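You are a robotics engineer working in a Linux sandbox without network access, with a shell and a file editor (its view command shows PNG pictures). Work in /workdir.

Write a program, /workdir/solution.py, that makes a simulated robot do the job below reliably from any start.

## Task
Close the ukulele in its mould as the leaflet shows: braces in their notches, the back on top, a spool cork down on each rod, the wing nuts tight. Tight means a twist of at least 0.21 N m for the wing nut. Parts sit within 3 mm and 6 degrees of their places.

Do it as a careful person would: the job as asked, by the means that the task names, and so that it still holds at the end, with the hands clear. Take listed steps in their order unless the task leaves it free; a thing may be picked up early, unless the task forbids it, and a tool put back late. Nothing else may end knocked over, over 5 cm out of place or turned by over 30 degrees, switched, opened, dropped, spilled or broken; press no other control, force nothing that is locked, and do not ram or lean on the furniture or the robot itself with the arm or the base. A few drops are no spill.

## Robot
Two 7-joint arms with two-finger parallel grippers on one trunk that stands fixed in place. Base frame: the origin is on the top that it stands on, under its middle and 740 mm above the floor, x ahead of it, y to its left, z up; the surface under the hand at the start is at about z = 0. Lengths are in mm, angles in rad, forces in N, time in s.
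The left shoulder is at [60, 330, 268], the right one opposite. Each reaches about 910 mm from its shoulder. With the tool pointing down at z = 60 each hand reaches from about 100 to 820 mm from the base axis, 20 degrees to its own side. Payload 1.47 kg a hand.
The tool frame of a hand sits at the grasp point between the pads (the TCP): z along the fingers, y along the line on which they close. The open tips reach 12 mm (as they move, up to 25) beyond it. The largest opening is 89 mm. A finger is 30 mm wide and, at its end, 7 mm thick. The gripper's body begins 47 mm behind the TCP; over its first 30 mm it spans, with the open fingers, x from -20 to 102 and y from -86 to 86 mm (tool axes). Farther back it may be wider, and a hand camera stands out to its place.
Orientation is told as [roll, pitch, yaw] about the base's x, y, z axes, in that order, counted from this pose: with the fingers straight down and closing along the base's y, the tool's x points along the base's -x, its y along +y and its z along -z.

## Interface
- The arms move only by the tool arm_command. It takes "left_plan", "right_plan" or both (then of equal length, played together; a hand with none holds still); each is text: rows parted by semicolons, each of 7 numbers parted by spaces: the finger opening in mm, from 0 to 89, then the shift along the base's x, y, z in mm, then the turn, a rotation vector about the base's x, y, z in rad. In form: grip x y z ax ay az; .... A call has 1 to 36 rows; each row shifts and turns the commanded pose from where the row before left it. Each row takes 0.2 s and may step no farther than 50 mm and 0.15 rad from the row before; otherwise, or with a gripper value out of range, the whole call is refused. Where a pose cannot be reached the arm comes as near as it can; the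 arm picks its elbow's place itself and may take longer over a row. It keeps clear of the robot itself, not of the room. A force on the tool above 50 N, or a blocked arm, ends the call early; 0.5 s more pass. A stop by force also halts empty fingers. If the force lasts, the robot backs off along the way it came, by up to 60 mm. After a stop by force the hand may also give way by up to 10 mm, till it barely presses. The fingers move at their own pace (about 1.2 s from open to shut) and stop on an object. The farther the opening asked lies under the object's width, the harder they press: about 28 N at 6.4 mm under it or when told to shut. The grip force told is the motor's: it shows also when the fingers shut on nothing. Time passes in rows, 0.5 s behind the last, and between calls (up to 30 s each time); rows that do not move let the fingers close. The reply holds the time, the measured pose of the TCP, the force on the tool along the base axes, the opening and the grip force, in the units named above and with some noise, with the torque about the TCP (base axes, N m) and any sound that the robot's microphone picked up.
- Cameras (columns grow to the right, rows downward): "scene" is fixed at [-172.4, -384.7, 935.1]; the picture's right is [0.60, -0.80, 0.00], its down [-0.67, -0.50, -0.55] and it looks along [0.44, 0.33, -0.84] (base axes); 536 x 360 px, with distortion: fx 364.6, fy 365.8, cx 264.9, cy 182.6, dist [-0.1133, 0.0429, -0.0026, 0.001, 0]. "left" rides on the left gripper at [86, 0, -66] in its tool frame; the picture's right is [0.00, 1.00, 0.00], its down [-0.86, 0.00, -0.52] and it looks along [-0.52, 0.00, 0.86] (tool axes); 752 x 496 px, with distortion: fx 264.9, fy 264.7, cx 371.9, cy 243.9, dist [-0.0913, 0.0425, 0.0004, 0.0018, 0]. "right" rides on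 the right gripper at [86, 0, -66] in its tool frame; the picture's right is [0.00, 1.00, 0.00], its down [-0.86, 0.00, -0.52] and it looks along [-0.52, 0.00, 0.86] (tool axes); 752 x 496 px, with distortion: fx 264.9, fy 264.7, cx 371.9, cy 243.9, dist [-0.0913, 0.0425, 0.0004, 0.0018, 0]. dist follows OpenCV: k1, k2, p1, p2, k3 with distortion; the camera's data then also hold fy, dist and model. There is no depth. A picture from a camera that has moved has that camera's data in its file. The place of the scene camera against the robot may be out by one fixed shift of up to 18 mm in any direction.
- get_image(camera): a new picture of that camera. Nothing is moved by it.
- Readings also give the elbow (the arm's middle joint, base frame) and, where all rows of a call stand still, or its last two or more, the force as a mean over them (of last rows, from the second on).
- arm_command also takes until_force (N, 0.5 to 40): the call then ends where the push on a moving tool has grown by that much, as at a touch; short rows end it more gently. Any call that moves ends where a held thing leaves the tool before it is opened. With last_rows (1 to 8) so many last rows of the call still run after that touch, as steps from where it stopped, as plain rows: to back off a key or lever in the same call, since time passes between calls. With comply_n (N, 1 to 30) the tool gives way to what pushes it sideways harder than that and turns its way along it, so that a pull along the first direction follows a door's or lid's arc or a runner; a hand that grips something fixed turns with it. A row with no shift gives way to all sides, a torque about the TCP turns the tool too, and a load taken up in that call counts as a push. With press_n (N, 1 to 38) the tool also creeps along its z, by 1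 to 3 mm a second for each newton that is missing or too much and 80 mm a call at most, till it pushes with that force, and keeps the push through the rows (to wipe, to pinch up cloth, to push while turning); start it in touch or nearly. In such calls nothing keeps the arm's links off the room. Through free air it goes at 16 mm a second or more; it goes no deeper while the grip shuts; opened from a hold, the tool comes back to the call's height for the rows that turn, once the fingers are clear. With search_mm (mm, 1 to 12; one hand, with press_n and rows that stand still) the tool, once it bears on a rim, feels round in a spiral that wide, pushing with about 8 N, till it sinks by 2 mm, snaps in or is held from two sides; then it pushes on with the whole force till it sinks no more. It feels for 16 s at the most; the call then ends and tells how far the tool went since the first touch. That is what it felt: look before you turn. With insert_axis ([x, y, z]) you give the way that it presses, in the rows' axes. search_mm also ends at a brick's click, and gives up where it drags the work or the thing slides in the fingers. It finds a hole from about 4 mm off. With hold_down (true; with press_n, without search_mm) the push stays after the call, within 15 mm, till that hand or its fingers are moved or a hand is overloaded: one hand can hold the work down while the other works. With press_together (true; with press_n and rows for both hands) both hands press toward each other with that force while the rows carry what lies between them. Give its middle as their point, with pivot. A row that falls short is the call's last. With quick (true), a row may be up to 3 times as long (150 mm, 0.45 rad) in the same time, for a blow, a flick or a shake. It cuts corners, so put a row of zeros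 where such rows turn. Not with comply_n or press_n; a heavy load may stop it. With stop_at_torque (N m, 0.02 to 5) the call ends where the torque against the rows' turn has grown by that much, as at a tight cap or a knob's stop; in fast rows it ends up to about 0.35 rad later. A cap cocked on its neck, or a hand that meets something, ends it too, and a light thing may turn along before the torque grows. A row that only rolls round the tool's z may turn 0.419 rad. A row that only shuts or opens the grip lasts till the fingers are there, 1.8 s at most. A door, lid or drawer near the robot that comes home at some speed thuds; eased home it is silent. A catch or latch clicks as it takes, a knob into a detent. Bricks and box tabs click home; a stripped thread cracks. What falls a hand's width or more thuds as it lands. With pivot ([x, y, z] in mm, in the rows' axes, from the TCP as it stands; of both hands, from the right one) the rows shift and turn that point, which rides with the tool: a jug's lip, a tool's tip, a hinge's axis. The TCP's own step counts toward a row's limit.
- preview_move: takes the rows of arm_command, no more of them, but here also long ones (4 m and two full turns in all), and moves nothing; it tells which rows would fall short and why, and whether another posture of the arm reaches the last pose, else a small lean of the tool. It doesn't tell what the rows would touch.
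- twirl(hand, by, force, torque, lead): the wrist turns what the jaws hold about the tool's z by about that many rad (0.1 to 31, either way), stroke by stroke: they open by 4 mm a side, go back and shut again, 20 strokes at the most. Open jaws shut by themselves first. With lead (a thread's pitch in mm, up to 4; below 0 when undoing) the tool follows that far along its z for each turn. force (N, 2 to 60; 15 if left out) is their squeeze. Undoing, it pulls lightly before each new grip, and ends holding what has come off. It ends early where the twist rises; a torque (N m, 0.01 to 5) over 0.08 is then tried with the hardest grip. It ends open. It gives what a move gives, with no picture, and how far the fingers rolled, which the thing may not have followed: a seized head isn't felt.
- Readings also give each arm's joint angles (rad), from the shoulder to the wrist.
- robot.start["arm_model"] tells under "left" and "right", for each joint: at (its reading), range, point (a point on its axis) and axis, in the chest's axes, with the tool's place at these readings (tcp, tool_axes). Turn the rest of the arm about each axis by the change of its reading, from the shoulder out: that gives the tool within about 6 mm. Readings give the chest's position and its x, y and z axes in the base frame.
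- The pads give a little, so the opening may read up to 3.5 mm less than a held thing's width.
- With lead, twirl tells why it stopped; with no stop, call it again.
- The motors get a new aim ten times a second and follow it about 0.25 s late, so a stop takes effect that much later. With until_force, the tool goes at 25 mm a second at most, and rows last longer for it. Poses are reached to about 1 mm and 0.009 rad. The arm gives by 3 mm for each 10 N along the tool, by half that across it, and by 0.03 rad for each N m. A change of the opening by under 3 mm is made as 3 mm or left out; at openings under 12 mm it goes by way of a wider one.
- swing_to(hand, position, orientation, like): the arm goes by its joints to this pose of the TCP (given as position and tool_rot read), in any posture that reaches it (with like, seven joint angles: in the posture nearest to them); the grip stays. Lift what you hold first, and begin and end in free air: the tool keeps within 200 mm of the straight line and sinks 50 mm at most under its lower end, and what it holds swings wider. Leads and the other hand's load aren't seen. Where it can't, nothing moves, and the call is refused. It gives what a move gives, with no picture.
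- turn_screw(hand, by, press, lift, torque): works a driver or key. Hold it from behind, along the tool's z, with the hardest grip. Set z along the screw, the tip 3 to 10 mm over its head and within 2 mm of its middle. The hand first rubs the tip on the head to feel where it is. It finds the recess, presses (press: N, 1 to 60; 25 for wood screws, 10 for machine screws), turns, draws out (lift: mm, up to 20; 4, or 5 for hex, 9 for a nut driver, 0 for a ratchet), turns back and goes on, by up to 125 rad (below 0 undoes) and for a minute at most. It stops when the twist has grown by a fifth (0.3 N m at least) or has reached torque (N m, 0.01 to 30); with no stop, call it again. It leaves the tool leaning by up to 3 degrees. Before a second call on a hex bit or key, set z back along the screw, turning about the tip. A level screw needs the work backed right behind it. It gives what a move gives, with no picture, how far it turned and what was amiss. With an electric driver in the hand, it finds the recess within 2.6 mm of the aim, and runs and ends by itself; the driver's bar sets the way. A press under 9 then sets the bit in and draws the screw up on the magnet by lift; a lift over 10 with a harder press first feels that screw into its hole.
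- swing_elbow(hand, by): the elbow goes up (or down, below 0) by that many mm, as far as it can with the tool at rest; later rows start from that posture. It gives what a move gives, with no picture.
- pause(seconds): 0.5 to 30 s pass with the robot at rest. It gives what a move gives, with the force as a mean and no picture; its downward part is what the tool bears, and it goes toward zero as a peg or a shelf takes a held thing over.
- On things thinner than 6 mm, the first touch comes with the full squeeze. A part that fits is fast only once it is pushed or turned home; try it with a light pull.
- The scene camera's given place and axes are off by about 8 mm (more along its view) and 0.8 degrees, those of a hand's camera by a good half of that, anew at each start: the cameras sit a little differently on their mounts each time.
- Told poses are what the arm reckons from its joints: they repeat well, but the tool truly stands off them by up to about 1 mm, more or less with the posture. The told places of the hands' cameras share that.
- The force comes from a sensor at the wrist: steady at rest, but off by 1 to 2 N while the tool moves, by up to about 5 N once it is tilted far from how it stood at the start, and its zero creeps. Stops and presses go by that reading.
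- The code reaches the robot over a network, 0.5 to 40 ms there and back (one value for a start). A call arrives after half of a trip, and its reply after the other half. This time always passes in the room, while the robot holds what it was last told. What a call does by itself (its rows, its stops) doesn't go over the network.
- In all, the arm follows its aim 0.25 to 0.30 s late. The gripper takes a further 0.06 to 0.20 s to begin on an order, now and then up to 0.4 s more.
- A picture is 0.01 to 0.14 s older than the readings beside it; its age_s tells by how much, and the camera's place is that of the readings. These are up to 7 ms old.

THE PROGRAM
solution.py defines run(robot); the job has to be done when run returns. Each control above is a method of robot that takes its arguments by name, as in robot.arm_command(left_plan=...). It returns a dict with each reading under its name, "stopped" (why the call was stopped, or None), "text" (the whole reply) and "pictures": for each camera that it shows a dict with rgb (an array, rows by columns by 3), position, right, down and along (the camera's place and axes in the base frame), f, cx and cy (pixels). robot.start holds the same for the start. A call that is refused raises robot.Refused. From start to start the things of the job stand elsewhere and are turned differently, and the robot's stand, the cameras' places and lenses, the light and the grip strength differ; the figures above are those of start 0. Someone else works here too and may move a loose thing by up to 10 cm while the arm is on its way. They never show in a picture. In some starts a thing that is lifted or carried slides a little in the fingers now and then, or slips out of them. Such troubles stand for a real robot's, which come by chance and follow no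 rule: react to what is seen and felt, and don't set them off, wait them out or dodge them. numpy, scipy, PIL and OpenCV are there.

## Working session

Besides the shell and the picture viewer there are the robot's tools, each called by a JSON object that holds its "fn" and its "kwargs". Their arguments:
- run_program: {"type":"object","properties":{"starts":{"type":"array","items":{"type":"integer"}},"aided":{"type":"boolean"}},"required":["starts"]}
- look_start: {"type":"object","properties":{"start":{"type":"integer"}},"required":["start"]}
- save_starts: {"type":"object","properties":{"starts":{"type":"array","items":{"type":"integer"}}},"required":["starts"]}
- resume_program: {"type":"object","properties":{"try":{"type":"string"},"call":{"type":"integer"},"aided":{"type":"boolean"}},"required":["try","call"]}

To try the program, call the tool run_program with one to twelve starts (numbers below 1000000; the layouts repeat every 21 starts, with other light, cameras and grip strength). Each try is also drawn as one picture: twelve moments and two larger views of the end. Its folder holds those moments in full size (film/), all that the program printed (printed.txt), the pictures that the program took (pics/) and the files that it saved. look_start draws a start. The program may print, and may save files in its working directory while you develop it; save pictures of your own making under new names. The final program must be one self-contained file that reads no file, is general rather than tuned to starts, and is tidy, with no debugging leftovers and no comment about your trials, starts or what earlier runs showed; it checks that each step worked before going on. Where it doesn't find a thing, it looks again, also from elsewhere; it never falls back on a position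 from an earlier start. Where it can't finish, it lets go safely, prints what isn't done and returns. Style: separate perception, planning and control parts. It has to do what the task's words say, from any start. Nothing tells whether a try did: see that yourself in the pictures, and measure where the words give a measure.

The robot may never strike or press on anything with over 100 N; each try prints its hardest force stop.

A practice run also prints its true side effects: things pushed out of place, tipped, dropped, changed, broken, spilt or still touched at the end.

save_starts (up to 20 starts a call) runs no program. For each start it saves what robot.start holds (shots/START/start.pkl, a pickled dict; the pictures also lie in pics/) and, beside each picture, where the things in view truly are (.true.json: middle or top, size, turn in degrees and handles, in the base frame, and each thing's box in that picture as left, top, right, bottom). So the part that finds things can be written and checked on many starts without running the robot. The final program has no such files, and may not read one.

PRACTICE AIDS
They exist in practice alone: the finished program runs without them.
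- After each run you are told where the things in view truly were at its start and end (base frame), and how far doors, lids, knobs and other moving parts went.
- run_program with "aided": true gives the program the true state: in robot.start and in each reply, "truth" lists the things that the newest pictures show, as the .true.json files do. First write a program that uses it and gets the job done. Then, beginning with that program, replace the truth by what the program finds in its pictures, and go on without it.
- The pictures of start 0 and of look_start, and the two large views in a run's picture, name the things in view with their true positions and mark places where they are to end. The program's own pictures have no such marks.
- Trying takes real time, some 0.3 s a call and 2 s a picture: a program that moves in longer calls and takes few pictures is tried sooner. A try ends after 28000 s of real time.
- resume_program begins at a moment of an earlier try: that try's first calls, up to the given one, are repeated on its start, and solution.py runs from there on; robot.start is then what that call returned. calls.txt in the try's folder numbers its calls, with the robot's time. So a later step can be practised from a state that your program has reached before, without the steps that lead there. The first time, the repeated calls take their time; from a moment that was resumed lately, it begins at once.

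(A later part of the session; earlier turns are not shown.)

```bash
cd /workdir && cat src/66_moves.py src/70_hand.py
```

```text
# ======================================================================================
# Planning: moves of parts
# ======================================================================================

@dataclass(eq=False)
class Reach:
    """A pose of an arm's tool, the shift from there to where it comes in, and its posture at that point."""
    arm: Arm
    pose: np.ndarray
    approach: np.ndarray
    joints: np.ndarray
    cost: float


@dataclass(eq=False)
class Delivery:
    """Where a held part goes: into a seat, down on the bench as the part `laid`, or to the other hand's move."""
    reach: Reach
    cost: float
    seat: Seat = None
    laid: Part = None
    passed: 'Move' = None


@dataclass(eq=False)
class Move:
    """Taking a part and delivering it."""
    part: Part
    grasp: Grasp
    reach: Reach
    delivery: Delivery
    cost: float


def cheapest(options, work_out, patience, most=200):
    """Works out options, each with its least cost, from the cheapest on, till some have worked."""
    found = []
    for least, option in sorted(options, key=lambda option: option[0])[:most]:
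        if not np.isfinite(least) or len(found) >= patience or any(least > result.cost for result in found):
            break
        result = work_out(least, option)
        if result is not None:
            found.append(result)
    return min(found, key=lambda result: result.cost, default=None)


def remembered(method):
    """Makes a planner work each answer out only once."""
    def recall(self, *arguments):
        if (method, arguments) not in self.memory:
            self.memory[method, arguments] = method(self, *arguments)
        return self.memory[method, arguments]
    return recall


class Planner:
    """Chooses the hand, the grasp and the postures that bring a part toward one of the open seats."""

    RELAY_COST = 3.0

    def __init__(self, movers, mould, floor, seats, on_mat, shunned):
        self.movers, self.mould, self.floor, self.seats, self.shunned = movers, mould, floor, seats, shunned
        self.space, self.on_mat = movers[0].space, on_mat
        self.fixed = np.unique(np.vstack([mover.others for mover in movers]), axis=0)
        self.guards = np.vstack([FOOT_GUARD + (*mover.arm.points[0, :2], 0, 0) for mover in movers])
        self.depots = self.open_spots()
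        self.memory = {}

    def open_spots(self):
        """Frames on the mat, well apart, with much room round them, and a cost for each."""
        spots = around(place(self.mould), 450, 10).at(0).reshape(-1, 3)
        spots = spots[self.on_mat(spots) & (spots[:, 0] > 60)]
        room, high_room = self.space.clearance(spots + Z), self.space.clearance(spots + 60 * Z)
        from_robot = np.min([norm(spots[:, :2] - foot[:2]) - radius for foot, radius in
                             [(CAMERA_POST[0], 130)] + [(mover.arm.points[0], 260) for mover in self.movers]], 0)
        costs = (np.maximum(55 - room, 0) / 25 + np.maximum(120 - high_room, 0) / 60 + np.maximum(-from_robot, 0) / 40
                 + norm(spots - place(self.mould)) / 1000)
        kept = []
        for i in np.argsort(np.where(room > 32, costs, np.inf))[:1500]:
            if room[i] > 32 and len(kept) < 24 and all(norm(spots[i] - spots[j]) > 40 for j in kept):
                kept.append(i)
        return [(costs[i], pose(spots[i]) @ turn(Z, yaw)) for i in kept for yaw in np.radians(range(0, 360, 30))]

    def tightness(self, poses, opening, blades=True):
        """A cost for little room round the tool at each pose; infinite where there is none."""
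        def gap_to(others, own):
            middles = own[:, :3] @ transposed(poses[:, :3, :3]) + poses[:, None, :3, 3]
            return ball_gaps(middles, own[:, 3], others[:, :3], others[:, 3])

        balls, gap = tool_balls(opening), self.movers[0].tool_gap
        body = balls[balls[:, 3] > BLADE]
        body = np.minimum(gap(poses, body), gap_to(self.fixed, body) - 6)
        tips = gap(poses, balls[balls[:, 3] <= BLADE]) if blades else 5
        return (np.interp(body, (-2, 6, 25), (5, 1.5, 0), left=np.inf) + np.interp(tips, (0.3, 1.5, 4), (2, 0.7, 0), left=np.inf)
                + np.interp(gap_to(self.guards, SWEPT_TOOL), (-3, 8, 20), (7, 1.5, 0), left=np.inf))

    def distrust(self, mover, poses):
        """A cost for each pose that is like one at which this arm has failed before."""
        cost = np.zeros(len(poses))
        for tried in self.shunned:
            near = norm(poses[:, :3, 3] - place(tried.pose)) < 25
            alike = (poses[:, :3, :3] * tried.pose[:3, :3]).sum((1, 2)) > 1 + 2 * math.cos(0.2)
            cost += (tried.arm is mover.arm) * near * (0.3 + 1.5 * alike)
        return cost

    def reach(self, mover, T, balls, cost, roll=0.0):
        """The best way for an arm to come straight down to a pose, or None."""
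        hovers = np.array([90, 130, 180, 240, 300])
        gaps = np.minimum(mover.tool_gap(np.array([shift(z=z) @ T for z in hovers]), balls), 26)
        for hover in sorted({hovers[gaps.argmax()], hovers[0]}, reverse=True):
            path = [shift(z=z) @ T for z in np.linspace(hover, 0, 2 + hover // 60)]
            postures, costs = mover.postures(path, balls[:len(OPEN_TOOL)], roll)
            if len(costs):
                costs = costs + 0.05 * mover.travel(mover.joints, postures) + (26 - gaps[hovers == hover][0]) / 10
                return Reach(mover.arm, T, hover * Z, postures[costs.argmin()], cost + costs.min())
        return None

    @remembered
    def into_seat(self, mover, kind, grasp):
        """The best seat for a part in that grasp. Over a nut's seat the tool needs room to turn."""
        rolls = np.linspace(0, NUT_ROLL, 9) if kind is NUT else np.zeros(1)
        options = []
        for seat in self.seats:
            for yaw in seat.yaws if seat.kind is kind else ():
                T = self.mould @ seat.pose @ turn(Z, yaw) @ grasp.tool
                poses = np.array([shift(z=-12 * (kind is NUT)) @ T @ turn(Z, roll) for roll in rolls])
                cost = self.tightness(poses, (BY_THE_HUB if kind is NUT else grasp).opening, blades=kind is not NUT).max()
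                far = max(norm(place(T) - mover.arm.points[0]) - 450, 0)
                options.append((cost + far / 300 + self.distrust(mover, T[None])[0], (seat, T)))

        def work_out(cost, option):
            reach = self.reach(mover, option[1], laden_balls(kind, grasp, grasp.width), cost, rolls[-1])
            return reach and Delivery(reach, reach.cost, seat=option[0])

        return cheapest(options, work_out, 8)

    @remembered
    def from_depot(self, kind, rest, index, relays):
        return self.move(Part(kind, self.depots[index][1] @ kind.rests[rest], rest), relays, patience=2)

    @remembered
    def onto_bench(self, mover, kind, rest, grasp, relays, side):
        """The best open spot to put a part down on, from which it can go on with so many more relays.

        It is better not carried over the mould, but left on the side (of y) that it comes from."""
        touching, rest = landing(kind, rest, grasp)
        outline = part_balls(Part(kind, kind.rests[rest]))[:, :3] * (1, 1, 0)
        costs, frames = (np.array(column) for column in zip(*self.depots))
        room = self.space.clearance(outline @ transposed(frames[:, :3, :3]) + frames[:, None, :3, 3]).min(1)
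        poses = frames @ touching @ grasp.tool
        wrist = norm((poses[:, :3, 3] - 200 * poses[:, :3, 2] - mover.arm.points[0])[:, :2])
        costs = (costs + np.where(room > 15, np.maximum(35 - room, 0) / 20, np.inf) + abs(wrist - 380) / 250
                 + self.tightness(poses, grasp.opening) + self.distrust(mover, poses)
                 + 0.6 * (side * (frames[:, 1, 3] - place(self.mould)[1]) < 0))

        def work_out(cost, index):
            reach = self.reach(mover, poses[index], laden_balls(kind, grasp, grasp.width), cost)
            onward = reach and self.from_depot(kind, rest, index, relays)
            return onward and Delivery(reach, reach.cost / 2 + onward.cost + self.RELAY_COST, laid=onward.part)

        return cheapest(zip(costs, range(len(costs))), work_out, 3, 60)

    @remembered
    def to_other_hand(self, mover, kind, grasp):
        """Where both hands can meet, each leaning away from the other, to pass a brace on."""
        other = self.movers[mover is self.movers[0]]
        balls, options = laden_balls(kind, grasp, grasp.width), []
        for spot, yaw, taken in itertools.product(corners((220, 300, 380), range(-160, 161, 80), (140, 210, 290)),
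                                                  (0, math.pi), receiving_grasps(kind, grasp)):
            for roll in np.radians((45, 135, 225, 315)):
                T = pose(spot) @ turn(Z, yaw) @ turn(X, roll)
                ways = [(T @ g.tool)[:3, 2] * (1, np.sign(m.arm.points[0, 1]), 1) for g, m in ((grasp, mover), (taken, other))]
                if np.max(ways, 0)[1:].max() < 0:
                    cost = spot[2] / 200 + abs(spot[1]) / 200 + np.maximum(60 - self.space.clearance(spot * (1, 1, 0)), 0) / 60
                    options.append((cost, (T, taken)))

        def work_out(cost, option):
            T, taken = option
            if min(mover.tool_gap(T @ grasp.tool, balls), mover.tool_gap(T @ taken.tool, OPEN_TOOL)) < 30:
                return None
            postures, costs = mover.postures([T @ grasp.tool], balls, margin=25)
            if not len(costs):
                return None
            offer = Reach(mover.arm, T @ grasp.tool, np.zeros(3), postures[0], cost + costs[0])
            beside = Mover(other.arm, other.joints, self.space, mover.arm.all_balls(offer.joints, tool_balls(grasp.width)))
            postures, costs = beside.postures([T @ taken.tool @ shift(z=-z) for z in (80, 40, 0)],
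                                              tool_balls(taken.opening), margin=4)
            onward = len(costs) and self.onto_bench(other, kind, UPRIGHT, taken, 0, 0)
            if not onward:
                return None
            reach = Reach(other.arm, T @ taken.tool, -80 * (T @ taken.tool)[:3, 2], postures[0], costs[0])
            passed = Move(Part(kind, T), taken, reach, onward, reach.cost + onward.cost)
            return Delivery(offer, offer.cost + passed.cost, passed=passed)

        return cheapest(options, work_out, 3)

    def deliver(self, mover, part, grasp, relays):
        """The best delivery for a part in a grasp; with relays it is put down so many times on its way."""
        if not relays:
            return self.into_seat(mover, part.kind, grasp)
        if relays == 1 and grasp.use == 'pass':
            return self.to_other_hand(mover, part.kind, grasp)
        side = np.sign(place(part.pose)[1] - place(self.mould)[1])
        return self.onto_bench(mover, part.kind, part.rest, grasp, relays - 1, side)

    def move(self, part, relays, patience=5):
        """The best move for a part, with so many relays, or None."""
        uses = ({'seat'} if not relays else {'stand', 'pass'} if relays == 1 and part.rest else {'seat', 'carry', 'pass'})
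        grasps = [grasp for grasp in grasps_of(part.kind, part.rest) if grasp.use in uses]
        yaws = np.radians(range(0, 360, 15)) if part.kind is SPOOL and part.rest == UPRIGHT else [0]
        options = []
        for opening in {grasp.opening for grasp in grasps}:
            group = [(grasp, yaw) for grasp in grasps if grasp.opening == opening for yaw in yaws]
            poses = np.array([part.pose @ turn(Z, yaw) @ grasp.tool for grasp, yaw in group])
            costs = self.tightness(poses, opening)
            options += [(grasp.cost + cost, (mover, grasp, T)) for mover in self.movers
                        for (grasp, _), T, cost in zip(group, poses, costs + self.distrust(mover, poses))
                        if norm(place(T) - 200 * T[:3, 2] - mover.arm.points[0]) < 760]

        def work_out(cost, option):
            mover, grasp, T = option
            reach = self.reach(mover, T, laden_balls(part.kind, grasp, grasp.opening), cost)
            delivery = reach and self.deliver(mover, part, grasp, relays)
            return delivery and Move(part, grasp, reach, delivery, reach.cost + delivery.cost)

        return cheapest(options, work_out, 2 if relays else patience)

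    def in_the_way(self, part, points, margin):
        """Whether something other than a brace itself stands within a margin of any of the points."""
        beside = (abs(carry(inverse(part.spot), points)[:, :2]) > (part.kind.length / 2 + 8, 11)).any(1)
        return bool((self.space.clearance(points[beside]) < margin).any())

    def can_slide(self, part, offset):
        """Whether a brace stays on the mat and meets nothing as it slides."""
        line = part_balls(part)[:, :3] * (1, 1, 0) + 2 * Z
        swept = np.vstack([line + share * offset for share in np.linspace(0, 1, 20)])
        return (ball_gaps(swept, np.zeros(len(swept)), self.fixed[:, :3], self.fixed[:, 3]) > 10
                and self.on_mat(swept).all() and not self.in_the_way(part, swept, 2.5))

    def slide(self, part, relays):
        """The best way to slide a brace out of a narrow place, to where it can go on with so many more relays.

        It goes along itself or along the board's edge, or a little to a side."""
        to_edge = np.clip(wrap(heading(self.mould) - heading(part.spot), math.pi / 2), -0.12, 0.12)
        ways = [carry(turn(Z, slant), sign * length * X) for slant in (0, to_edge) for sign in (1, -1) for length in (60, 130, 200)]
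        settled, options = self.floor.level_spot(part.spot) @ part.kind.rests[part.rest], []
        for way in ways + [30 * Y, -30 * Y] * part.rest:
            offset = part.spot[:3, :3] @ way * (1, 1, 0)
            there = Part(part.kind, shift(*offset) @ settled, part.rest)
            onward = self.can_slide(part, offset) and self.move(there, relays, patience=2)
            for grasp in slides_of(part.kind, part.rest, np.sign(way[0])) if onward else ():
                poses = np.array([shift(*share * offset) @ settled @ grasp.tool for share in np.linspace(0, 1, 15)])
                tips = np.vstack([carry(T, corners((-16.5, -5, 5, 16.5), (-7, 7), (finger_reach(0),))) for T in poses])
                if (tips[:, 2] > self.floor.height(tips) + 1.5).all() and not self.in_the_way(part, tips, 0.3):
                    room = self.tightness(poses, 0, blades=False).max()
                    cost = grasp.cost + onward.cost + norm(way) / 150 + room
                    options += [(cost + self.distrust(mover, poses[:1])[0], (mover, grasp, poses, there))
                                for mover in self.movers]

        def work_out(cost, option):
            mover, grasp, poses, there = option
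            hover = 90 * Z
            path = [shift(*hover) @ poses[0], *poses[::7], shift(*hover) @ poses[-1]]
            postures, costs = mover.postures(path, tool_balls(0))
            if not len(costs):
                return None
            start, end = (Reach(mover.arm, T, hover, postures[0], costs[0]) for T in (poses[0], poses[-1]))
            return Move(part, grasp, start, Delivery(end, cost, laid=there), cost + costs[0] + self.RELAY_COST / 2)

        return cheapest(options, work_out, 4)

    def best_move(self, parts):
        """The cheapest move for any of the parts, or None. More relays are tried only if that is dear."""
        best = None
        for relays, part in itertools.product(range(3), parts):
            if best is None or best.cost > 2.5 + (self.RELAY_COST + 2) * relays:
                moves = [best, self.move(part, relays), relays and part.kind in BRACES and self.slide(part, relays - 1)]
                best = min(filter(None, moves), key=lambda move: move.cost, default=None)
        return best


# ======================================================================================
# Control: one hand
# ======================================================================================

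class Trouble(Exception):
    """A step went otherwise than planned."""


class Refusal(Trouble):
    """The robot would not do what it was told, and nothing moved."""


class Hand:
    """One arm with its gripper and its camera. A held part has its pose in the tool frame."""

    def __init__(self, robot, name, readings):
        self.robot, self.name, self.readings = robot, name, readings
        chest = pose(readings['chest position'], np.array(readings['chest axes']).T)
        self.arm = Arm(readings['arm_model'][name], chest, mirrored=name == 'left')
        self.camera = Camera()
        self.told_aim = self.told_pose
        self.grip = FULLY_OPEN
        self.held = self.grasp = None

    def reading(self, name):
        return np.array(self.readings[f'{self.name}_{name}'])

    @property
    def told_pose(self):
        roll, pitch, yaw = self.reading('tool_rot')
        return tool_pose(self.reading('position'), yaw, pitch, roll)

    @property
    def pose(self):
        return self.camera.frame @ self.told_pose

    @property
    def aim(self):
        """The pose that the arm was last told to take; the next rows count from there."""
        return self.camera.frame @ self.told_aim

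    @property
    def joints(self):
        return self.reading('joint angles')

    @property
    def opening(self):
        return float(self.reading('opening'))

    @property
    def tool_balls(self):
        return np.vstack([tool_balls(self.opening)] + ([part_balls(self.held)] if self.held else []))

    @property
    def balls(self):
        return self.arm.all_balls(self.joints, self.tool_balls)

    def call(self, control, **arguments):
        """Runs one of the robot's controls; gives why it was stopped, or None."""
        try:
            self.readings.update(getattr(self.robot, control)(**arguments))
        except self.robot.Refused as refusal:
            raise Refusal(f'{control} was refused: {refusal}') from refusal
        return self.readings['stopped']

    def check_hold(self):
        if self.held and self.opening < 1.5:
            raise Trouble(f'the {self.held.kind.name} has slipped out')

    def play(self, rows, **options):
        """Plays rows, each a shift and a rotation vector; gives why that was stopped, or None."""
        plan = '; '.join(' '.join(f'{value:.5f}' for value in (self.grip, *row)) for row in rows)
        stopped = self.call('arm_command', **{self.name + '_plan': plan}, **options)
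        path, reached = [self.told_aim], self.told_pose
        for step in map(twist, np.repeat(rows, 20, 0) / 20):
            path.append(pose(place(path[-1]) + place(step), step[:3, :3] @ path[-1][:3, :3]))
        if stopped and 'until_force' in options:
            self.told_aim = min(path, key=lambda T: norm(place(T) - place(reached)))
        else:
            self.told_aim = reached if stopped or 'press_n' in options else path[-1]
        if not is_like(self.told_aim, reached, 8, 0.1):
            self.told_aim = reached
        self.check_hold()
        return stopped

        if opening != self.grip:
            self.grip = opening
            self.play(np.zeros((1, 6)))

    def glide(self, *targets, step=30.0, turn_step=0.12, **options):
        """Moves along straight lines, so many mm and rad a row; gives why it was stopped, or None."""
        rows = []
        for start, target in zip((self.aim,) + targets, targets):
            offset, rotation = difference(start, target)
            count = min(36 // len(targets), 1 + int(max(norm(offset) / step, norm(rotation) / turn_step)))
            rows += [np.r_[offset, rotation] / count] * count
        return self.play(rows, **options)

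    def move_to(self, target, step=30.0):
        """Glides to a pose that has to be reached."""
        stopped = self.glide(target, step=step)
        if stopped or not is_like(self.pose, target, 4, 0.05):
            raise Trouble(f'the {self.name} hand fell short: {stopped}')

    def withdraw(self, offset):
        """Shifts the tool into freer air, as far as the arm can."""
        if self.glide(shift(*offset) @ self.aim):
            raise Trouble(f'the {self.name} hand was stopped: {self.readings["stopped"]}')

    def feel_down(self, target, above, below, step, force):
        """Lowers the tool from above a pose to below it, until it touches; gives how far above it came to rest."""
        self.glide(shift(z=above) @ target, shift(z=-below) @ target, step=step, until_force=force)
        return place(self.pose)[2] - place(target)[2]

    def mean(self, name, count=1):
        """A reading at rest, as the mean of several."""
        values = []
        for _ in range(count):
            self.play(np.zeros((1, 6)))
            values.append(self.reading(name))
        return np.mean(values, 0)

    def swing(self, joints):
        T = self.arm.forward(joints)
        angles = Rotation.from_matrix((T @ POINTING_DOWN)[:3, :3]).as_euler('xyz')
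        stopped = self.call('swing_to', hand=self.name, position=place(T).tolist(), orientation=angles.tolist(),
                            like=joints.tolist())
        self.told_aim = T if is_like(T, self.told_pose, 3, 0.03) and not stopped else self.told_pose
        self.check_hold()
        if stopped:
            raise Trouble(f'the {self.name} arm was stopped: {stopped}')

    def picture(self, other_balls):
        data = self.robot.get_image(camera=self.name)['pictures'][self.name]
        own_balls = self.balls[:len(ARM_BALLS)][self.arm.ball_links < 5]
        return Picture(data, self.camera, self.told_pose, self.opening, np.vstack([CAMERA_POST, own_balls, other_balls]))
```

```bash
cd /workdir && cat src/75_rig.py src/80_job.py
```

```text
# ======================================================================================
# Control: both arms, and looking around
# ======================================================================================

class Rig:
    """Moves the two arms over the bench and keeps what their cameras have found."""

    def __init__(self, robot):
        readings = dict(robot.start)
        self.hands = [Hand(robot, name, readings) for name in ('right', 'left')]
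        self.rng = np.random.default_rng(0)
        self.start_balls = np.vstack([hand.balls for hand in self.hands])
        self.bench = self.blank_bench()
        self.mould = None
        self.parts = []
        self.lost = []
        self.surveys = 0
        self.space = None
        self.update_space()

    def blank_bench(self):
        return Bench([hand.arm.points[0] for hand in self.hands], self.start_balls)

    def update_space(self):
        self.space = Space(self.bench.grid, self.bench.heights(self.mould, self.parts))

    def other(self, hand):
        return self.hands[hand is self.hands[0]]

    def hand_of(self, reach):
        return self.hands[reach.arm is self.hands[1].arm]

    def mover(self, hand):
        return Mover(hand.arm, hand.joints, self.space, self.other(hand).balls)

    def lone_mover(self, hand):
        """A mover that counts on the other arm to make way."""
        return Mover(hand.arm, hand.joints, self.space, self.other(hand).balls[:len(ARM_BALLS)][:FIXED_BALLS])

    def swing(self, hand, joints):
        """Swings an arm along a free route, and finds another if it strays; tells whether it got there."""
        def follows(q):
            hand.swing(q)
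            return abs(hand.joints - q).max() < 0.3

        for caution in range(4):
            route = self.mover(hand).route(hand.joints, joints, hand.tool_balls, self.rng, caution)
            try:
                if route is None or all(map(follows, route)):
                    return route is not None
            except Refusal:
                continue
        return False

    def make_way(self, hand, balls, wanted):
        """Draws an arm in, so that it keeps the wanted gap to some balls if it can."""
        def gap(q):
            own = hand.arm.all_balls(q, hand.tool_balls)[FIXED_BALLS:]
            return min(wanted, ball_gaps(own[:, :3], own[:, 3], balls[:, :3], balls[:, 3]))

        present = gap(hand.joints)
        if present >= wanted:
            return
        mover = self.mover(hand)
        options = [q for q in waiting_postures(mover) if mover.gap(q, hand.tool_balls) > 35 and gap(q) > present + 5]
        options.sort(key=lambda q: abs(q[0]) / 2 + mover.travel(hand.joints, q) / 4 - gap(q) / 20)
        for q in options[:4]:
            if self.swing(hand, q):
                return

    def go(self, hand, joints, approach=np.zeros(3)):
        """Brings an arm into a posture; the other arm makes way for it and for its approach from there."""
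        balls = hand.arm.all_balls(joints, hand.tool_balls)[FIXED_BALLS:]
        needed = [balls, balls - (*approach, 0)]
        self.make_way(self.other(hand), np.vstack(needed), 70)
        if self.swing(hand, joints):
            return
        on_the_way = [hand.arm.all_balls(q, hand.tool_balls) for q in np.linspace(hand.joints, joints, 6)]
        self.make_way(self.other(hand), np.vstack(needed + on_the_way), 200)
        if not self.swing(hand, joints):
            raise Trouble(f'no way for the {hand.name} arm')

    def back_out(self, hand):
        """Lifts a hand that is down among the things."""
        mover = self.mover(hand)
        for height in range(0, 200, 15):
            if mover.tool_gap(shift(z=height) @ hand.pose, hand.tool_balls) > 25 and place(hand.pose)[2] + height > 100:
                break
        if height:
            hand.glide(shift(z=height) @ hand.pose, step=10, until_force=15)

    def look(self, hand):
        return hand.picture(self.other(hand).balls)

    def view(self, hands, target, eye, yaw):
        """Pictures a target from about the given eye, with the first hand that suits; None if none can."""
        best = None
        for rank, hand in enumerate(hands):
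            mover, balls = self.lone_mover(hand), hand.tool_balls
            for cost, T in sorted(views_of(target, eye, yaw), key=lambda view: view[0]):
                if best and best[0] < cost + rank + 0.5:
                    break
                if mover.tool_gap(T, balls) > 30:
                    postures, costs = mover.postures([T], balls, margin=25)
                    costs = costs + cost + rank + 0.15 * mover.travel(hand.joints, postures)
                    if len(costs) and (not best or costs.min() < best[0]):
                        best = costs.min(), hand, postures[costs.argmin()]
        if not best:
            return None
        _, hand, joints = best
        try:
            self.go(hand, joints)
        except Trouble:
            return None
        return self.look(hand)

    def chart(self, picture, pictures):
        if picture is not None:
            pictures.append(picture)
            self.bench.carve(picture)
            self.update_space()

    def find_the_mould(self):
        """First pictures from high up, along the bench until one shows the mould."""
        pictures = []
        for hand in self.hands:
            hand.withdraw(max(0, TALLEST + 70 - place(hand.pose)[2]) * Z)
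        for turn_of, y in enumerate((-130, 150, -400, 450, 100, 650)):
            hand = self.hands[turn_of % 2]
            picture = self.view([hand], (300, y, 0), (300, y, 450), 0)
            if picture is not None and not hand.camera.mat_colour.any():
                learn_mat_colour(hand.camera, [picture])
            self.chart(picture, pictures)
            self.mould = find_mould(pictures[-2:]) if turn_of else None
            if self.mould is not None and self.confirm_mould(pictures):
                return pictures
        raise Trouble('the mould is not to be seen')

    def confirm_mould(self, pictures):
        """Finds the mould again from right above, since a far view can mistake its place."""
        for _ in range(3):
            guess = place(self.mould)
            self.chart(self.view(self.nearer_first(guess), guess, guess + (-30, 0, 430), 0), pictures)
            self.mould = find_mould(pictures[-1:])
            if self.mould is None or norm(place(self.mould) - guess) < 25:
                break
        return self.mould is not None

    def nearer_first(self, target):
        return self.hands[::1 if target[1] < 40 else -1]

    def survey(self):
        """Pictures of the bench all round the mould."""
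        pictures = []
        for target, eye, yaw in survey_plan(self.mould, self.surveys):
            self.chart(self.view(self.nearer_first(target), target, eye, yaw), pictures)
        self.surveys += 1
        return pictures

    def calibrate(self, pictures):
        """Looks at the mould from all sides to learn how each camera sits, then draws the map anew."""
        reckoned = {}
        for hand in self.hands[::-1]:
            for yaw in np.radians((90, 0, -90, 180)):
                self.chart(self.view([hand], place(self.mould), place(self.mould) + (-30, 0, 300), yaw), pictures)
            own = [picture for picture in pictures if picture.camera is hand.camera]
            learn_mat_colour(hand.camera, own)
            reckoned[hand] = calibrate(hand.camera, own, self.mould)
        nearest = reckoned[min(self.hands, key=lambda hand: norm(hand.arm.points[0] - place(self.mould)))]
        self.mould = shift(z=-place(nearest)[2]) @ nearest
        for hand in self.hands:
            hand.camera.frame = shift(*place(self.mould) - place(reckoned[hand]))
        if np.median([agreement(MOULD, picture, self.mould) for picture in pictures[-8:]]) < 0.45:
            raise Trouble('the pictures do not agree on where the mould is')
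        self.bench = self.blank_bench()
        for picture in pictures:
            self.bench.carve(picture)

    def on_mat(self, points):
        return within(self.bench.mat_outline()[:, :2], points[:, :2])

    @property
    def floor(self):
        tops = [(convex_outline(part.points), 4) for part in self.parts if part.kind is BRACE_REST]
        tops += [(convex_outline(carry(self.mould, BOARD)), BOARD_TOP)]
        for kind, outline in ((BACK, body_line(4, 2.5)), (SPOOL, circle(19, 9))):
            lids = [carry(part.pose, outline) for part in self.parts if part.kind is kind and place(part.pose)[2] > RIM]
            tops += [(lid, round(lid[0, 2], 1)) for lid in lids]
        return Floor(tops)

    def take_stock(self, kind, pictures, grid):
        """Adds the missing parts of a kind that the pictures show; a nut may also lie on the mould."""
        def missing(like):
            return sum(part.kind is like for part in self.parts) < like.count

        before, floor = len(self.parts), self.floor
        for level in sorted({0} | {top for _, top in floor.tops if kind is NUT and top >= BOARD_TOP}):
            for part in find_parts(kind, pictures, grid, floor, level) if kind in BRACES or missing(kind) else ():
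                if (missing(part.kind) and self.on_mat(place(part.pose)[None])[0]
                        and not any(overlaps(other, part) for other in self.parts)):
                    self.parts.append(part)
                    self.bench.take_out(part, pictures)
        self.update_space()
        return len(self.parts) > before

    def add(self, part):
        self.parts.append(part)
        self.update_space()

    def remove(self, part):
        self.parts.remove(part)
        self.update_space()

    def lose(self, part):
        self.remove(part)
        self.lost.append((part.kind, place(part.spot)))

    def sight(self, part, pictures):
        """Moves a known part to where new pictures show it; tells whether it is still about there."""
        pictures = [picture for picture in pictures if shows_enough(picture, part)]
        seen = seen_again(part, pictures, self.floor) if pictures else part
        if seen is None:
            self.lose(part)
            return False
        part.pose, part.rest, part.belief = seen.pose, seen.rest, seen.belief
        self.update_space()
        return True

    def look_for(self, kind, near=None):
        """Looks for a missing part round where it was last, or all over the bench; tells whether it is found."""
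        if near is None:
            return self.take_stock(kind, self.survey(), self.work_area)
        pictures, first = [], self.rng.uniform(0, 2 * math.pi)
        for yaw in first + np.arange(4) * math.pi / 2:
            eye = near * (1, 1, 0) + carry(turn(Z, yaw), (80, 0, 320))
            self.chart(self.view(self.nearer_first(near), near, eye, yaw), pictures)
            if len(pictures) > 1 and self.take_stock(kind, pictures, around(near, 280, 2)):
                return True
        return False

    @property
    def work_area(self):
        y = place(self.mould)[1]
        return Grid((-60, y - 520), (760, y + 480), 2)

    def explore(self):
        pictures = self.find_the_mould()
        pictures += self.survey()
        self.calibrate(pictures)
        for kind in (BRACE_REST, BRACES[0], BACK, SPOOL, NUT):
            self.take_stock(kind, pictures, self.work_area)


# ======================================================================================
# Control: the job
# ======================================================================================

class Job:
    """Fills the seats step by step. Each move is planned anew from what is known at that time."""

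    PATIENCE = 30  # so many moves in a row that fill no seat end the job

    def __init__(self, robot):
        self.rig = Rig(robot)
        self.steps = seats_by_step()
        self.shunned = []

    def planner(self, seats):
        rig = self.rig
        return Planner([rig.lone_mover(hand) for hand in rig.hands], rig.mould, rig.floor, seats, rig.on_mat,
                       self.shunned)

    def loose_parts(self, seats):
        seated = [seat.part for step in self.steps for seat in step]
        return [part for part in self.rig.parts if part not in seated and any(seat.kind is part.kind for seat in seats)]

    def attempt(self, action, plan):
        """Carries out a move or a delivery; its pose is shunned from now on if that goes wrong."""
        try:
            return action(self.rig, self.rig.hand_of(plan.reach), plan)
        except Trouble:
            self.shunned.append(plan.reach)
            raise

    def deliver(self, delivery):
        if delivery.passed:
            self.attempt(pass_on, delivery)
            self.deliver(delivery.passed.delivery)
        else:
            self.attempt(lay if delivery.laid else screw_on if delivery.seat.kind is NUT else insert, delivery)

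    def note_nuts_on_rods(self, seats):
        """A nut that slipped out may have come to stand on its rod."""
        for seat, part in itertools.product(seats, self.loose_parts(seats)):
            if seat.kind is NUT and part.rest == UPRIGHT and norm(place(part.pose) - place(self.rig.mould @ seat.pose)) < 8:
                seat.part = part

    def advance(self, seats):
        """One move toward filling one of the seats."""
        self.note_nuts_on_rods(seats)
        started = [seat for seat in seats if seat.part]
        if started:
            planner = self.planner(started)
            deliveries = [planner.into_seat(mover, NUT, BY_THE_HUB) for mover in planner.movers]
            if not any(deliveries):
                raise Trouble('the wing nut is out of reach')
            self.deliver(min(filter(None, deliveries), key=lambda delivery: delivery.cost))
            return
        move = self.planner(seats).best_move(self.loose_parts(seats))
        if move is None:
            self.search(seats[0].kind)
        elif move.grasp.use == 'slide':
            self.attempt(slide, move)
        elif self.attempt(pick, move):
            self.deliver(move.delivery)

    def search(self, kind):
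        """Looks over the whole bench, for parts that are missing and for more room round the others."""
        if not self.rig.look_for(kind):
            raise Trouble(f'no {kind.name} that can be taken is to be seen')

    def put_away(self, hand):
        planner = self.planner([seat for step in self.steps for seat in step if not seat.done])
        mover = planner.movers[hand is self.rig.hands[1]]
        for relays in range(3):
            delivery = planner.onto_bench(mover, hand.held.kind, hand.held.rest, hand.grasp, relays, 0)
            if delivery:
                self.attempt(lay, delivery)
                return
        raise Trouble(f'there is no place to put the {hand.held.kind.name} down')

    def tidy_up(self):
        """Brings the hands into free air, and puts down what they still hold."""
        rig = self.rig
        for hand in rig.hands:
            if hand.held:
                hand.call('pause', seconds=1)
            if hand.held and hand.opening < 1.5:
                rig.lost.append((hand.held.kind, place(hand.pose) * (1, 1, 0)))
                hand.held = None
            if not hand.held and hand.grip == 0:
                hand.set_grip(BY_THE_HUB.opening)
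            rig.back_out(hand)
        for hand in rig.hands:
            if hand.held:
                self.put_away(hand)

    def work(self):
        moves = 0
        for step in self.steps:
            while seats := [seat for seat in step if not seat.done]:
                if moves > self.PATIENCE:
                    raise Trouble(f'no {seats[0].kind.name} gets into its place')
                try:
                    self.tidy_up()
                    while self.rig.lost:
                        self.rig.look_for(*self.rig.lost.pop())
                    self.advance(seats)
                except Trouble as trouble:
                    print(f'Trying again: {trouble}')
                moves = 0 if any(seat.done for seat in seats) else moves + 1

    def retire(self):
        self.tidy_up()
        over_mould = np.array([(*place(self.rig.mould)[:2], z, 160) for z in (100, 300)])
        for hand in self.rig.hands:
            self.rig.make_way(hand, over_mould, 30)


def run(robot):
    job = Job(robot)
    try:
        job.rig.explore()
        try:
            job.work()
        finally:
            job.retire()
    except Trouble as trouble:
        print(f'Giving up: {trouble}')
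    left = [seat.kind.name for step in job.steps for seat in step if not seat.done]
    print('Not in place: ' + ', '.join(left) if left else 'The ukulele is closed and clamped.')
```

```bash
cd /workdir && cat src/77_handling.py; cat dev/x4.py dev/x8.py
```

```text
# ======================================================================================
# Control: taking parts and putting them down
# ======================================================================================

def close_on(hand, part, grasp):
    """Shuts the fingers on a part; they centre it and square it to the pads."""
    planned = inverse(grasp.tool)
    x, _, z = place(inverse(hand.pose) @ part.pose) - place(planned)
    hand.set_grip(0)
    least, most = max(grasp.width - 2.5, 1.5), grasp.width + 2
    if part.kind is NUT and part.rest != UPRIGHT:  # it may turn as the fingers shut
        least, most = 10 if grasp.use == 'stand' else 1.5, 36
    if not least < hand.opening < most:
        hand.set_grip(max(grasp.opening, round(hand.opening + 6)))
        raise Trouble(f'the fingers missed the {part.kind.name}')
    hand.held, hand.grasp = Part(part.kind, shift(x, 0, z) @ planned, part.rest), grasp


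def let_go(hand):
    hand.held = None
    hand.set_grip(max(hand.grasp.opening, round(hand.opening + 9)))


def look_at_held(rig, hand):
    """Learns from a picture how the part sits in the fingers; these hide a nut."""
    if hand.held.kind is not NUT:
        seen = in_fingers(hand.held, rig.look(hand))
        if seen.belief > 0.55:
            hand.held = seen


def come_down(rig, hand, move):
    """Lowers the tool to a part, after a look from above and one from close by; tells whether it got there.

    It stays up if the part has gone, or if that lies so differently that the move is better planned anew."""
    part, grasp, reach = move.part, move.grasp, move.reach
    on_spot, rest = inverse(part.spot) @ reach.pose, part.rest
    hand.set_grip(grasp.opening)
    rig.go(hand, reach.joints, reach.approach)
    pictures = [rig.look(hand)]
    hand.move_to(shift(z=42) @ reach.pose)
    if not rig.sight(part, pictures + [rig.look(hand)]):
        return False
    target = part.spot @ on_spot
    leeway = (12, 0.35) if part.examined else (1, 0.03) if grasp.use == 'slide' else (4, 0.15)
    suits = is_like(target, reach.pose, *leeway) and (part.examined or part.rest == rest)
    part.examined = not suits
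    if suits and hand.feel_down(target, 24, grasp.sink, step=2.5 if grasp.sink else 5, force=3 if grasp.sink else 4) > 4:
        raise Trouble(f'something is in the way at the {part.kind.name}')
    return suits


def pick(rig, hand, move):
    """Takes a part and lifts it; tells whether it lay as planned."""
    part, grasp = move.part, move.grasp
    if not come_down(rig, hand, move):
        return False
    if hand.readings['stopped']:
        hand.withdraw((0.3 + (finger_reach(grasp.opening) - finger_reach(grasp.width)) * hand.pose[2, 2]) * Z)
    close_on(hand, part, grasp)
    rig.remove(part)
    hand.withdraw(move.reach.approach)
    look_at_held(rig, hand)
    return True


def slide(rig, hand, move):
    """Pushes a part by its end, or presses lightly on it and draws it along; the next look shows how far it came."""
    part, dragging = move.part, move.grasp.sink > 0
    if not come_down(rig, hand, move):
        return
    if dragging != bool(hand.readings['stopped']):
        raise Trouble(f'the fingers are not at the {part.kind.name} as planned')
    way = place(move.delivery.reach.pose) - place(move.reach.pose)
    before, start = hand.pose, shift(z=-1.2 * dragging) @ hand.aim
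    stopped = hand.glide(start, shift(*way) @ start, step=8, until_force=8)
    part.pose, part.examined = shift(*(place(hand.pose) - place(before))[:2]) @ part.pose, False
    rig.update_space()
    hand.withdraw(-2 * unit(way))
    hand.withdraw(move.delivery.reach.approach)
    if stopped:
        raise Trouble(f'the {part.kind.name} does not slide on')


def tool_for(hand, goal, height):
    """The tool's pose that has the held part so far above its goal."""
    return shift(z=height) @ goal @ inverse(hand.held.pose)


def lay(rig, hand, delivery):
    """Puts the held part down on the bench."""
    reach = delivery.reach
    rig.go(hand, reach.joints, reach.approach)
    hand.move_to(shift(z=30) @ reach.pose)
    hand.feel_down(reach.pose, 12, 6, step=2.5, force=2.5)
    let_go(hand)
    rig.add(replace(delivery.laid))
    hand.withdraw(reach.approach)


def pass_on(rig, hand, delivery):
    """Holds a part out to the other hand, which takes it."""
    move, other = delivery.passed, rig.other(hand)
    other.set_grip(move.grasp.opening)
    rig.go(hand, delivery.reach.joints)
    look_at_held(rig, hand)
    hand.move_to(tool_for(hand, move.part.pose, 0))
    if not rig.swing(other, move.reach.joints):
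        raise Trouble(f'no way for the {other.name} arm')
    hand.check_hold()
    offered = replace(hand.held, pose=hand.pose @ hand.held.pose, rest=move.part.rest)
    target = offered.pose @ move.grasp.tool
    try:
        if other.glide(target @ shift(z=-30), target, step=5, until_force=5):
            raise Trouble('the hands are in the way of each other')
        close_on(other, offered, move.grasp)
    except Trouble:
        other.glide(target @ shift(z=-80))
        raise
    let_go(hand)
    hand.withdraw(-80 * hand.aim[:3, 2])


def come_over_seat(rig, hand, delivery):
    """Brings the held part over its seat; gives the pose that it is to have there."""
    reach, seat = delivery.reach, delivery.seat
    goal = reach.pose @ inverse(hand.grasp.tool)
    rig.go(hand, reach.joints, reach.approach)
    hand.move_to(tool_for(hand, goal, seat.entry + 25))
    look_at_held(rig, hand)
    return goal


def lower_onto(hand, goal, entry, force):
    """Lowers the held part toward its goal until it touches; gives how far above the goal that is."""
    return hand.feel_down(tool_for(hand, goal, 0), entry + 3, 4, step=2.5, force=force)


def asides_for(kind):
    """The small shifts to try in turn when a part meets an edge. The pads leave a brace unsure along its length."""
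    if kind in BRACES:
        return np.array([(0, 0, 0), (0.9, 0, 0), (-0.9, 0, 0), (1.8, 0, 0), (-1.8, 0, 0), (0, 0.8, 0), (0, -0.8, 0),
                         (2.7, 0, 0), (-2.7, 0, 0)])
    return np.vstack([np.zeros(3), circle(1.2, count=3 if kind is SPOOL else 6)])


def insert(rig, hand, delivery):
    """Lowers the held part into its seat; where it meets an edge, it feels for the way in."""
    seat, goal = delivery.seat, come_over_seat(rig, hand, delivery)
    for aside in asides_for(seat.kind):
        aim = goal @ shift(*aside)
        high = lower_onto(hand, aim, seat.entry, 3.5)
        if seat.kind is SPOOL and abs(high - seat.entry) < 6:
            hand.play(np.zeros((3, 6)), press_n=9, search_mm=5, insert_axis=[0, 0, -1])
            high = place(hand.pose @ hand.held.pose)[2] - place(goal)[2]
        elif 1.5 < high < seat.entry - 6:
            high = hand.feel_down(tool_for(hand, aim, 0), high, 4, step=1.5, force=7)
        if abs(high) < 2.5:
            break
        hand.move_to(tool_for(hand, aim, max(seat.entry, high) + 4))
    else:
        raise Trouble(f'the {seat.kind.name} does not go into its place')
    let_go(hand)
    seat.part, seat.done = Part(seat.kind, goal), True
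    rig.add(seat.part)
    hand.withdraw(delivery.reach.approach)
    if seat.kind is not SPOOL and in_seat(seat.part, rig.look(hand)) < 0.3:
        recheck(rig, seat)


def recheck(rig, seat):
    """A part that was felt to go home doesn't show there: its seat is open again if it shows somewhere else."""
    rig.remove(seat.part)
    if rig.look_for(seat.kind, place(seat.part.pose)) and any(part.kind is seat.kind for part in rig.parts):
        seat.part, seat.done = None, False
        raise Trouble(f'the {seat.kind.name} has not stayed in its place')
    rig.add(seat.part)


# ======================================================================================
# Control: the wing nuts
# ======================================================================================

THREAD_PITCH = 1.0
NUT_TRAVEL = 6.0  # from the rod's tip down to the spool
TIGHT = 0.44  # N m, well over the least twist that counts
NUT_STIFFNESS = 0.9  # N m for each rad that a nut turns after it has met its spool


def screw_rows(angle):
    """Rows that turn the tool clockwise, as seen from above, and follow the thread."""
    count = 1 + int(abs(angle) / 0.4)
    return np.tile((0, 0, -THREAD_PITCH * angle / (2 * math.pi), 0, 0, -angle), (count, 1)) / count


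def thread_holds(hand):
    """Pulls lightly at a nut: the hand does not rise if the thread has taken it."""
    start, height = hand.aim, place(hand.pose)[2]
    hand.glide(shift(z=height + 3 - place(start)[2]) @ start)
    risen = place(hand.pose)[2] - height
    hand.glide(shift(z=height - place(start)[2]) @ start)
    return risen < 1.2


def start_nut(rig, hand, delivery):
    """Sets the held nut on its rod and gives it half a turn, till the thread holds it."""
    goal = come_over_seat(rig, hand, delivery)
    for aside in (0, 1.5, -1.5):
        aim = goal @ shift(aside)
        high = lower_onto(hand, aim, 0, 3)
        if not -3 < high < 6:
            break
        hand.play(np.vstack([(0, 0, -0.8, 0, 0, 0), screw_rows(math.pi)]))
        if thread_holds(hand):
            hand.held = None
            delivery.seat.part = Part(NUT, shift(z=-NUT_TRAVEL) @ goal)
            rig.add(delivery.seat.part)
            return
        hand.withdraw(6 * Z)
        hand.play(screw_rows(-math.pi))
    raise Trouble('the wing nut does not take on its thread')


def tighten(hand, room, zero):
    """Turns a gripped nut on in small steps, by so many rad at most; tells whether it is tight."""
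    while True:
        felt = hand.reading('ft_torque')[2] - zero
        if felt > TIGHT - 0.08:
            felt = hand.mean('ft_torque', 4)[2] - zero
        if felt > TIGHT or room < 0.03:
            return felt > TIGHT
        angle = min(room, np.clip((TIGHT + 0.02 - felt) / NUT_STIFFNESS, 0.04, 0.2))
        hand.play(screw_rows(angle))
        room -= angle


def run_down(hand, start):
    """Turns a started nut down by its hub, half a turn at a time from the tool's pose start on, till it is tight.

    Tells whether there is a nut on the rod."""
    def turned():
        return NUT_ROLL / 2 - wrap(heading(hand.aim) - heading(start) + NUT_ROLL / 2)

    for _ in range(18):
        hand.set_grip(BY_THE_HUB.opening)
        back = np.r_[place(start) - place(hand.aim), 0, 0, min(turned(), math.pi)]
        hand.play(np.tile(back / 9, (9, 1)))
        zero = hand.reading('ft_torque')[2]
        hand.set_grip(0)
        if 4 < hand.opening < 8:
            return False
        if not 10 < hand.opening < 35:
            raise Trouble('the fingers missed the hub of the wing nut')
        before = hand.pose
        while turned() < math.pi - 0.02 and hand.play(screw_rows(math.pi - turned()), stop_at_torque=0.12):
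            if tighten(hand, min(1.0, NUT_ROLL - turned()), zero):
                return True
        if hand.pose[:3, 0] @ before[:3, 0] < -0.98:  # the nut's axis lies midway between the ends of a half turn
            start = shift(*((place(before) + place(hand.pose)) / 2 - place(start))[:2] / 2) @ start
    raise Trouble('the wing nut does not get tight')


def screw_on(rig, hand, delivery):
    """Screws the held nut onto its rod, or goes on with one that is there."""
    seat, reach = delivery.seat, delivery.reach
    start = pose(place(rig.mould @ seat.pose @ shift(z=-NUT_TRAVEL) @ BY_THE_HUB.tool), reach.pose[:3, :3])
    if hand.held:
        start_nut(rig, hand, delivery)
    else:
        hand.set_grip(BY_THE_HUB.opening)
        rig.go(hand, reach.joints, reach.approach)
        hand.move_to(shift(z=35) @ start)
        if hand.feel_down(start, 20, 0, step=4, force=4) > 2:
            raise Trouble('something is in the way at the rod')
    seat.done = run_down(hand, start)
    if seat.done:
        seat.part.pose = hand.pose @ inverse(BY_THE_HUB.tool)
        rig.update_space()
    else:
        rig.lose(seat.part)
        seat.part = None
    hand.set_grip(BY_THE_HUB.opening)
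    hand.withdraw(reach.approach)


# ---- development hooks ----
import sys as _sys, zlib as _zl
_KINDS={k.name:k for k in BRACES+[BACK,SPOOL,NUT,BRACE_REST]}
def _pt(p): return p and (p.kind.name,p.pose.copy(),p.rest,float(p.belief))
def _snap(job):
    rig=job.rig; r=rig.hands[0].robot
    return dict(call=sum(l[0] not in('note','start') for l in r.log)+r.__dict__.get('base',0),mould=rig.mould,maps=_zl.compress(_pk.dumps((rig.bench.carved,rig.bench.mat_views>0))),parts=[_pt(p) for p in rig.parts],
      seats=[[(s.part and rig.parts.index(s.part),s.done) for s in step] for step in job.steps],start=r.__dict__.get('first',r.log[0][2]),surveys=rig.surveys,
      hands={h.name:(h.camera.mount,h.camera.mat_colour,h.camera.frame,h.grip,h.told_aim,0) for h in rig.hands},readings={k:v for k,v in rig.hands[0].readings.items() if k not in('pictures','truth')})
def _restore(robot,s):
    robot.start=dict(s['start']); robot.first=s['start']; robot.base=s['call']; job=Job(robot); rig=job.rig
    rig.hands[0].readings.update(s['readings']); rig.mould=s['mould']; rig.surveys=s['surveys']
    c,m=_pk.loads(_zl.decompress(s['maps'])); rig.bench.carved,rig.bench.mat_views=c,m.astype(np.uint8)
    rig.parts=[Part(_KINDS[k],T,r,b) for k,T,r,b in s['parts']]
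    for step,ii in zip(job.steps,s['seats']):
        for seat,(i,seat.done) in zip(step,ii): seat.part=None if i is None else rig.parts[i]
    for h in rig.hands: c=h.camera; c.mount,c.mat_colour,c.frame,h.grip,h.told_aim,_=s['hands'][h.name]
    rig.update_space(); return job
_look=Rig.look
def _look2(self,hand):
    f=_sys._getframe(1); f=f.f_back if f.f_code.co_name=='look_at_held' else f; L=f.f_locals
    hand.robot.note(tag=f.f_code.co_name,held=_pt(hand.held),part=_pt(L.get('part')) if isinstance(L.get('part'),Part) else None,goal=L.get('goal'),pose=hand.pose)
    return _look(self,hand)
Rig.look=_look2
_adv=Job.advance
def _adv2(self,seats):
    self.rig.hands[0].robot.note(tag='snap',snap=_snap(self)); return _adv(self,seats)
Job.advance=_adv2
_come_down=come_down
def come_down(rig,hand,move):
    d=move.delivery; what='%s%d %s %s c%.1f %s'%(move.part.kind.name,move.part.rest,place(move.part.pose)[:2].round().astype(int),hand.name[0],move.cost,'seat' if d.seat else 'pass' if d.passed else move.grasp.use)
    hand.robot.note(tag='move',what=what,grasp=move.grasp.tool,reach=move.reach.pose,to=d.reach.pose); return _come_down(rig,hand,move)
_print=print
def print(*a):
    f=_sys._getframe(1); job=f.f_locals.get('self') or f.f_locals.get('job')
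    if isinstance(job,Job):
        r=job.rig.hands[0]; r.robot.note(tag='print',text=' '.join(map(str,a))); a=('[%d]'%r.readings['time'],)+a
    _print(*a)
# experiment: only the hard parts (dear moves), till they lie at a depot or are seated
def run(robot):
    job=Job(robot); rig=job.rig; rig.explore(); t0=rig.hands[0].readings['time']; c0=_tm.process_time()
    def hard(p):
        xy=place(p.pose)[:2]; m=carry(inverse(rig.mould),place(p.pose))
        return min(norm(xy-(60,330)),norm(xy-(60,-330)))<150 or p.kind is BRACES[0] and abs(m[0])<126 and abs(m[1])<190
    seats=[s for st in job.steps for s in st]
    _print([(p.kind.name,place(p.pose)[:2].round()) for p in job.loose_parts(seats) if hard(p)])
    for k in range(16):
        try:
            job.tidy_up()
            while rig.lost: rig.look_for(*rig.lost.pop())
            parts=[p for p in job.loose_parts(seats) if hard(p)]
            if not parts or _tm.process_time()>c0+300: break
            robot.note(tag='snap',snap=_snap(job))
            PL=job.planner(seats); m=PL.best_move(parts)
            if m is None: _print('no move'); break
            _print(int(rig.hands[0].readings['time']),m.part.kind.name,place(m.part.pose)[:2].round(),m.grasp.use,'c%.1f'%m.reach.cost,'pitch %.0f'%np.degrees(np.arcsin(m.reach.pose[2,0])))
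            if m.grasp.use=='slide': job.attempt(slide,m)
            elif job.attempt(pick,m):
                hand=rig.hand_of(m.reach); _print('  held',round(hand.opening,1))
                if m.delivery.seat and m.part.kind not in BRACES:
                    d=PL.onto_bench(PL.movers[hand is rig.hands[1]],m.part.kind,m.part.rest,m.grasp,0,0); job.deliver(d); d.laid.examined=True
                else: job.deliver(m.delivery)
        except Trouble as e: _print('!!',e)
    job.retire()
```

```bash
cd /workdir && cat dev/pb.py | head -50; echo ------; cat dev/pf3.py; echo -----; cat dev/p1.py; ls runs/022* runs/023* -d
```

```text
import pickle,re,sys,numpy as np,collections
P=pickle.load(open(f'/workdir/runs/{sys.argv[1]}/probe.pkl','rb')); G=collections.OrderedDict()
for h,az,yaw,grip,op,z,pitch,roll,t,*_ in P:
    m=re.search(r'\(row (\d): (.*?); short by ([\d.]+) mm and ([\d.]+)',t)
    s='  ok' if not m else ('%4d'%(40+float(m[3])) if m[1]=='2' else '  r1')+('b' if 'body' in m[2] else 'o' if 'other' in m[2] else 'j' if 'joint' in m[2] else 's')
    G.setdefault((h[0],round(np.degrees(az)),round(np.degrees(yaw)),grip,round(op)),[]).append(s)
for k,v in G.items(): print('%-24s'%(k,),''.join(v))
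print(set(re.search(r'\(row (\d): (.*?);',p[8])[2] for p in P if 'short by' in p[8]))
------
exec(open('dev/pf2.py').read().split('def pts')[0])
def pts(tool): return tool[:,:3]@S.transposed(Ts[:,:3,:3])+Ts[:,None,:3,3]
def gaps(tool,base): return S.ball_gaps(pts(tool),tool[:,3],base[:,:3],base[:,3])
def base(v): return np.array([(v[0],0,z,v[1]) for z in (v[5],(v[5]+v[2])/2,v[2])]+[(v[3],0,z,v[4]) for z in (115,150,185)])
for name,tool in (('open',S.OPEN_TOOL),('open+shut',np.vstack([S.OPEN_TOOL,S.tool_balls(0)])),('76+shut',np.vstack([S.tool_balls(76),S.tool_balls(0)])),('80+shut',np.vstack([S.tool_balls(80),S.tool_balls(0)]))):
    f=least_squares(lambda v:gaps(tool,base(v)),(19,63,70,19,50,20),loss='soft_l1'); g=gaps(tool,base(f.x)); print(name,f.x,np.percentile(g,[0,10,25,50,75,90,100]))
tool=np.vstack([S.tool_balls(80),S.tool_balls(0)]); g=gaps(tool,base(f.x))
for d,x in zip(D,g):
    if abs(x)>7: print(d[1],np.array(d[2:]),round(x,1))
-----
"""offline planning on the survey maps"""
import sys; sys.path.insert(0,'dev')
from sv import *
from fake2 import F
def state(n):
    st=pickle.load(open(f'runs/{runof(n)}/state.pkl','rb')); rob=F(n%21); rig=S.Rig(rob)
    rig.mould,rig.bench.carved,rig.bench.mat_views=st['mould'],st['carved'],st['mat_views']
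    rig.parts=[S.Part(KINDS[k],T,r) for k,T,r,b in st['parts']]
    for p in rig.parts:
        if p.kind is S.BRACE_REST: p.pose=S.Floor().spot(p.kind,p.pose)
        if p.kind in S.BRACES: p.pose=p.pose@S.turn(S.X,-np.arcsin(p.spot[2,1]))
        rig.bench.take_out(p,[])
    rig.update_space(); return rob,rig
def hn(r): return 'LR'[int(r.arm.points[0,1]<0)]
def describe(m):
    g=m.grasp; T=m.reach.pose; pit=np.degrees(np.arcsin(T[2,0])); d=m.delivery
    return '%s %s r%d %s cost %.1f (%.1f,%.1f) pitch %.0f op %.0f hov %d/%d q5 %.1f/%.1f -> %s'%(m.part.kind.name,S.place(m.part.pose)[:2].round(),m.part.rest,hn(m.reach),m.cost,m.reach.cost,d.reach.cost,pit,g.opening,m.reach.approach[2],d.reach.approach[2],m.reach.joints[4],d.reach.joints[4],'seat' if d.seat else 'PASS '+describe(d.passed) if d.passed else ('up ' if g.use=='stand' else 'SLIDE sink%d %s '%(g.sink,S.place(g.tool).round(1)) if g.use=='slide' else 'RELAY ')+str(S.place(d.laid.pose)[:2].round()))
if __name__=='__main__':
  lim=float(sys.argv[1])
  for n in map(int,sys.argv[2:]):
    rob,rig=state(n); t=time.time(); fixed=[]; count=0; relays=0
    for seats in S.seats_by_step():
        while any(s.part is None for s in seats):
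            op=[s for s in seats if s.part is None]; parts=[p for p in rig.parts if p not in fixed and any(s.kind is p.kind for s in op)]
            t1=time.time(); PL=S.Planner([rig.lone_mover(h) for h in rig.hands],rig.mould,rig.floor,op,rig.on_mat,[]); m=PL.best_move(parts); count+=1
            if m is None or count>40:
                print(n,'NO MOVE',[(p.kind.name,S.place(p.pose)[:2].round(),p.rest) for p in parts],round(time.time()-t1))
                for p in parts: rig.parts.remove(p)
                rig.update_space(); break
            d=m.delivery; relays+=bool(d.laid and m.grasp.use!='stand')
            if max(m.reach.cost,d.reach.cost)>lim or d.passed or m.grasp.use=='slide' or time.time()-t1>12: print(n,describe(m),'t %.0f'%(time.time()-t1))
            h=[h for h in rig.hands if h.arm is m.reach.arm][0]; part=m.part
            try:
                h.readings[h.name+'_opening']=m.grasp.opening; rig.go(h,m.reach.joints,m.reach.approach); rig.parts.remove(m.part); rig.update_space()
                if m.grasp.use=='slide': rig.add(d.laid); continue
                h.held=S.Part(m.part.kind,S.inverse(m.grasp.tool)); h.readings[h.name+'_opening']=m.grasp.width; rig.go(h,d.reach.joints,d.reach.approach)
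                if d.passed:
                    m=d.passed; d=m.delivery; o=rig.other(h); o.readings[o.name+'_opening']=30
                    if not rig.swing(o,m.reach.joints): print('no way to take')
                    h.held=None; h=o; rig.go(h,d.reach.joints,d.reach.approach)
            except S.Trouble as e: print(n,'TROUBLE',e,'held' if h.held else 'empty',describe(m))
            h.held=None
            if part in rig.parts: rig.parts.remove(part)
            if d.seat: d.seat.part=S.Part(m.part.kind,rig.mould@d.seat.pose); fixed.append(d.seat.part); rig.parts.append(d.seat.part)
            else: rig.parts.append(d.laid)
            rig.update_space()
    print(n,'moves',count,'relays',relays,'swings',rob.sw,'time',round(time.time()-t),flush=True)
runs/022_start48
runs/023_start48
```

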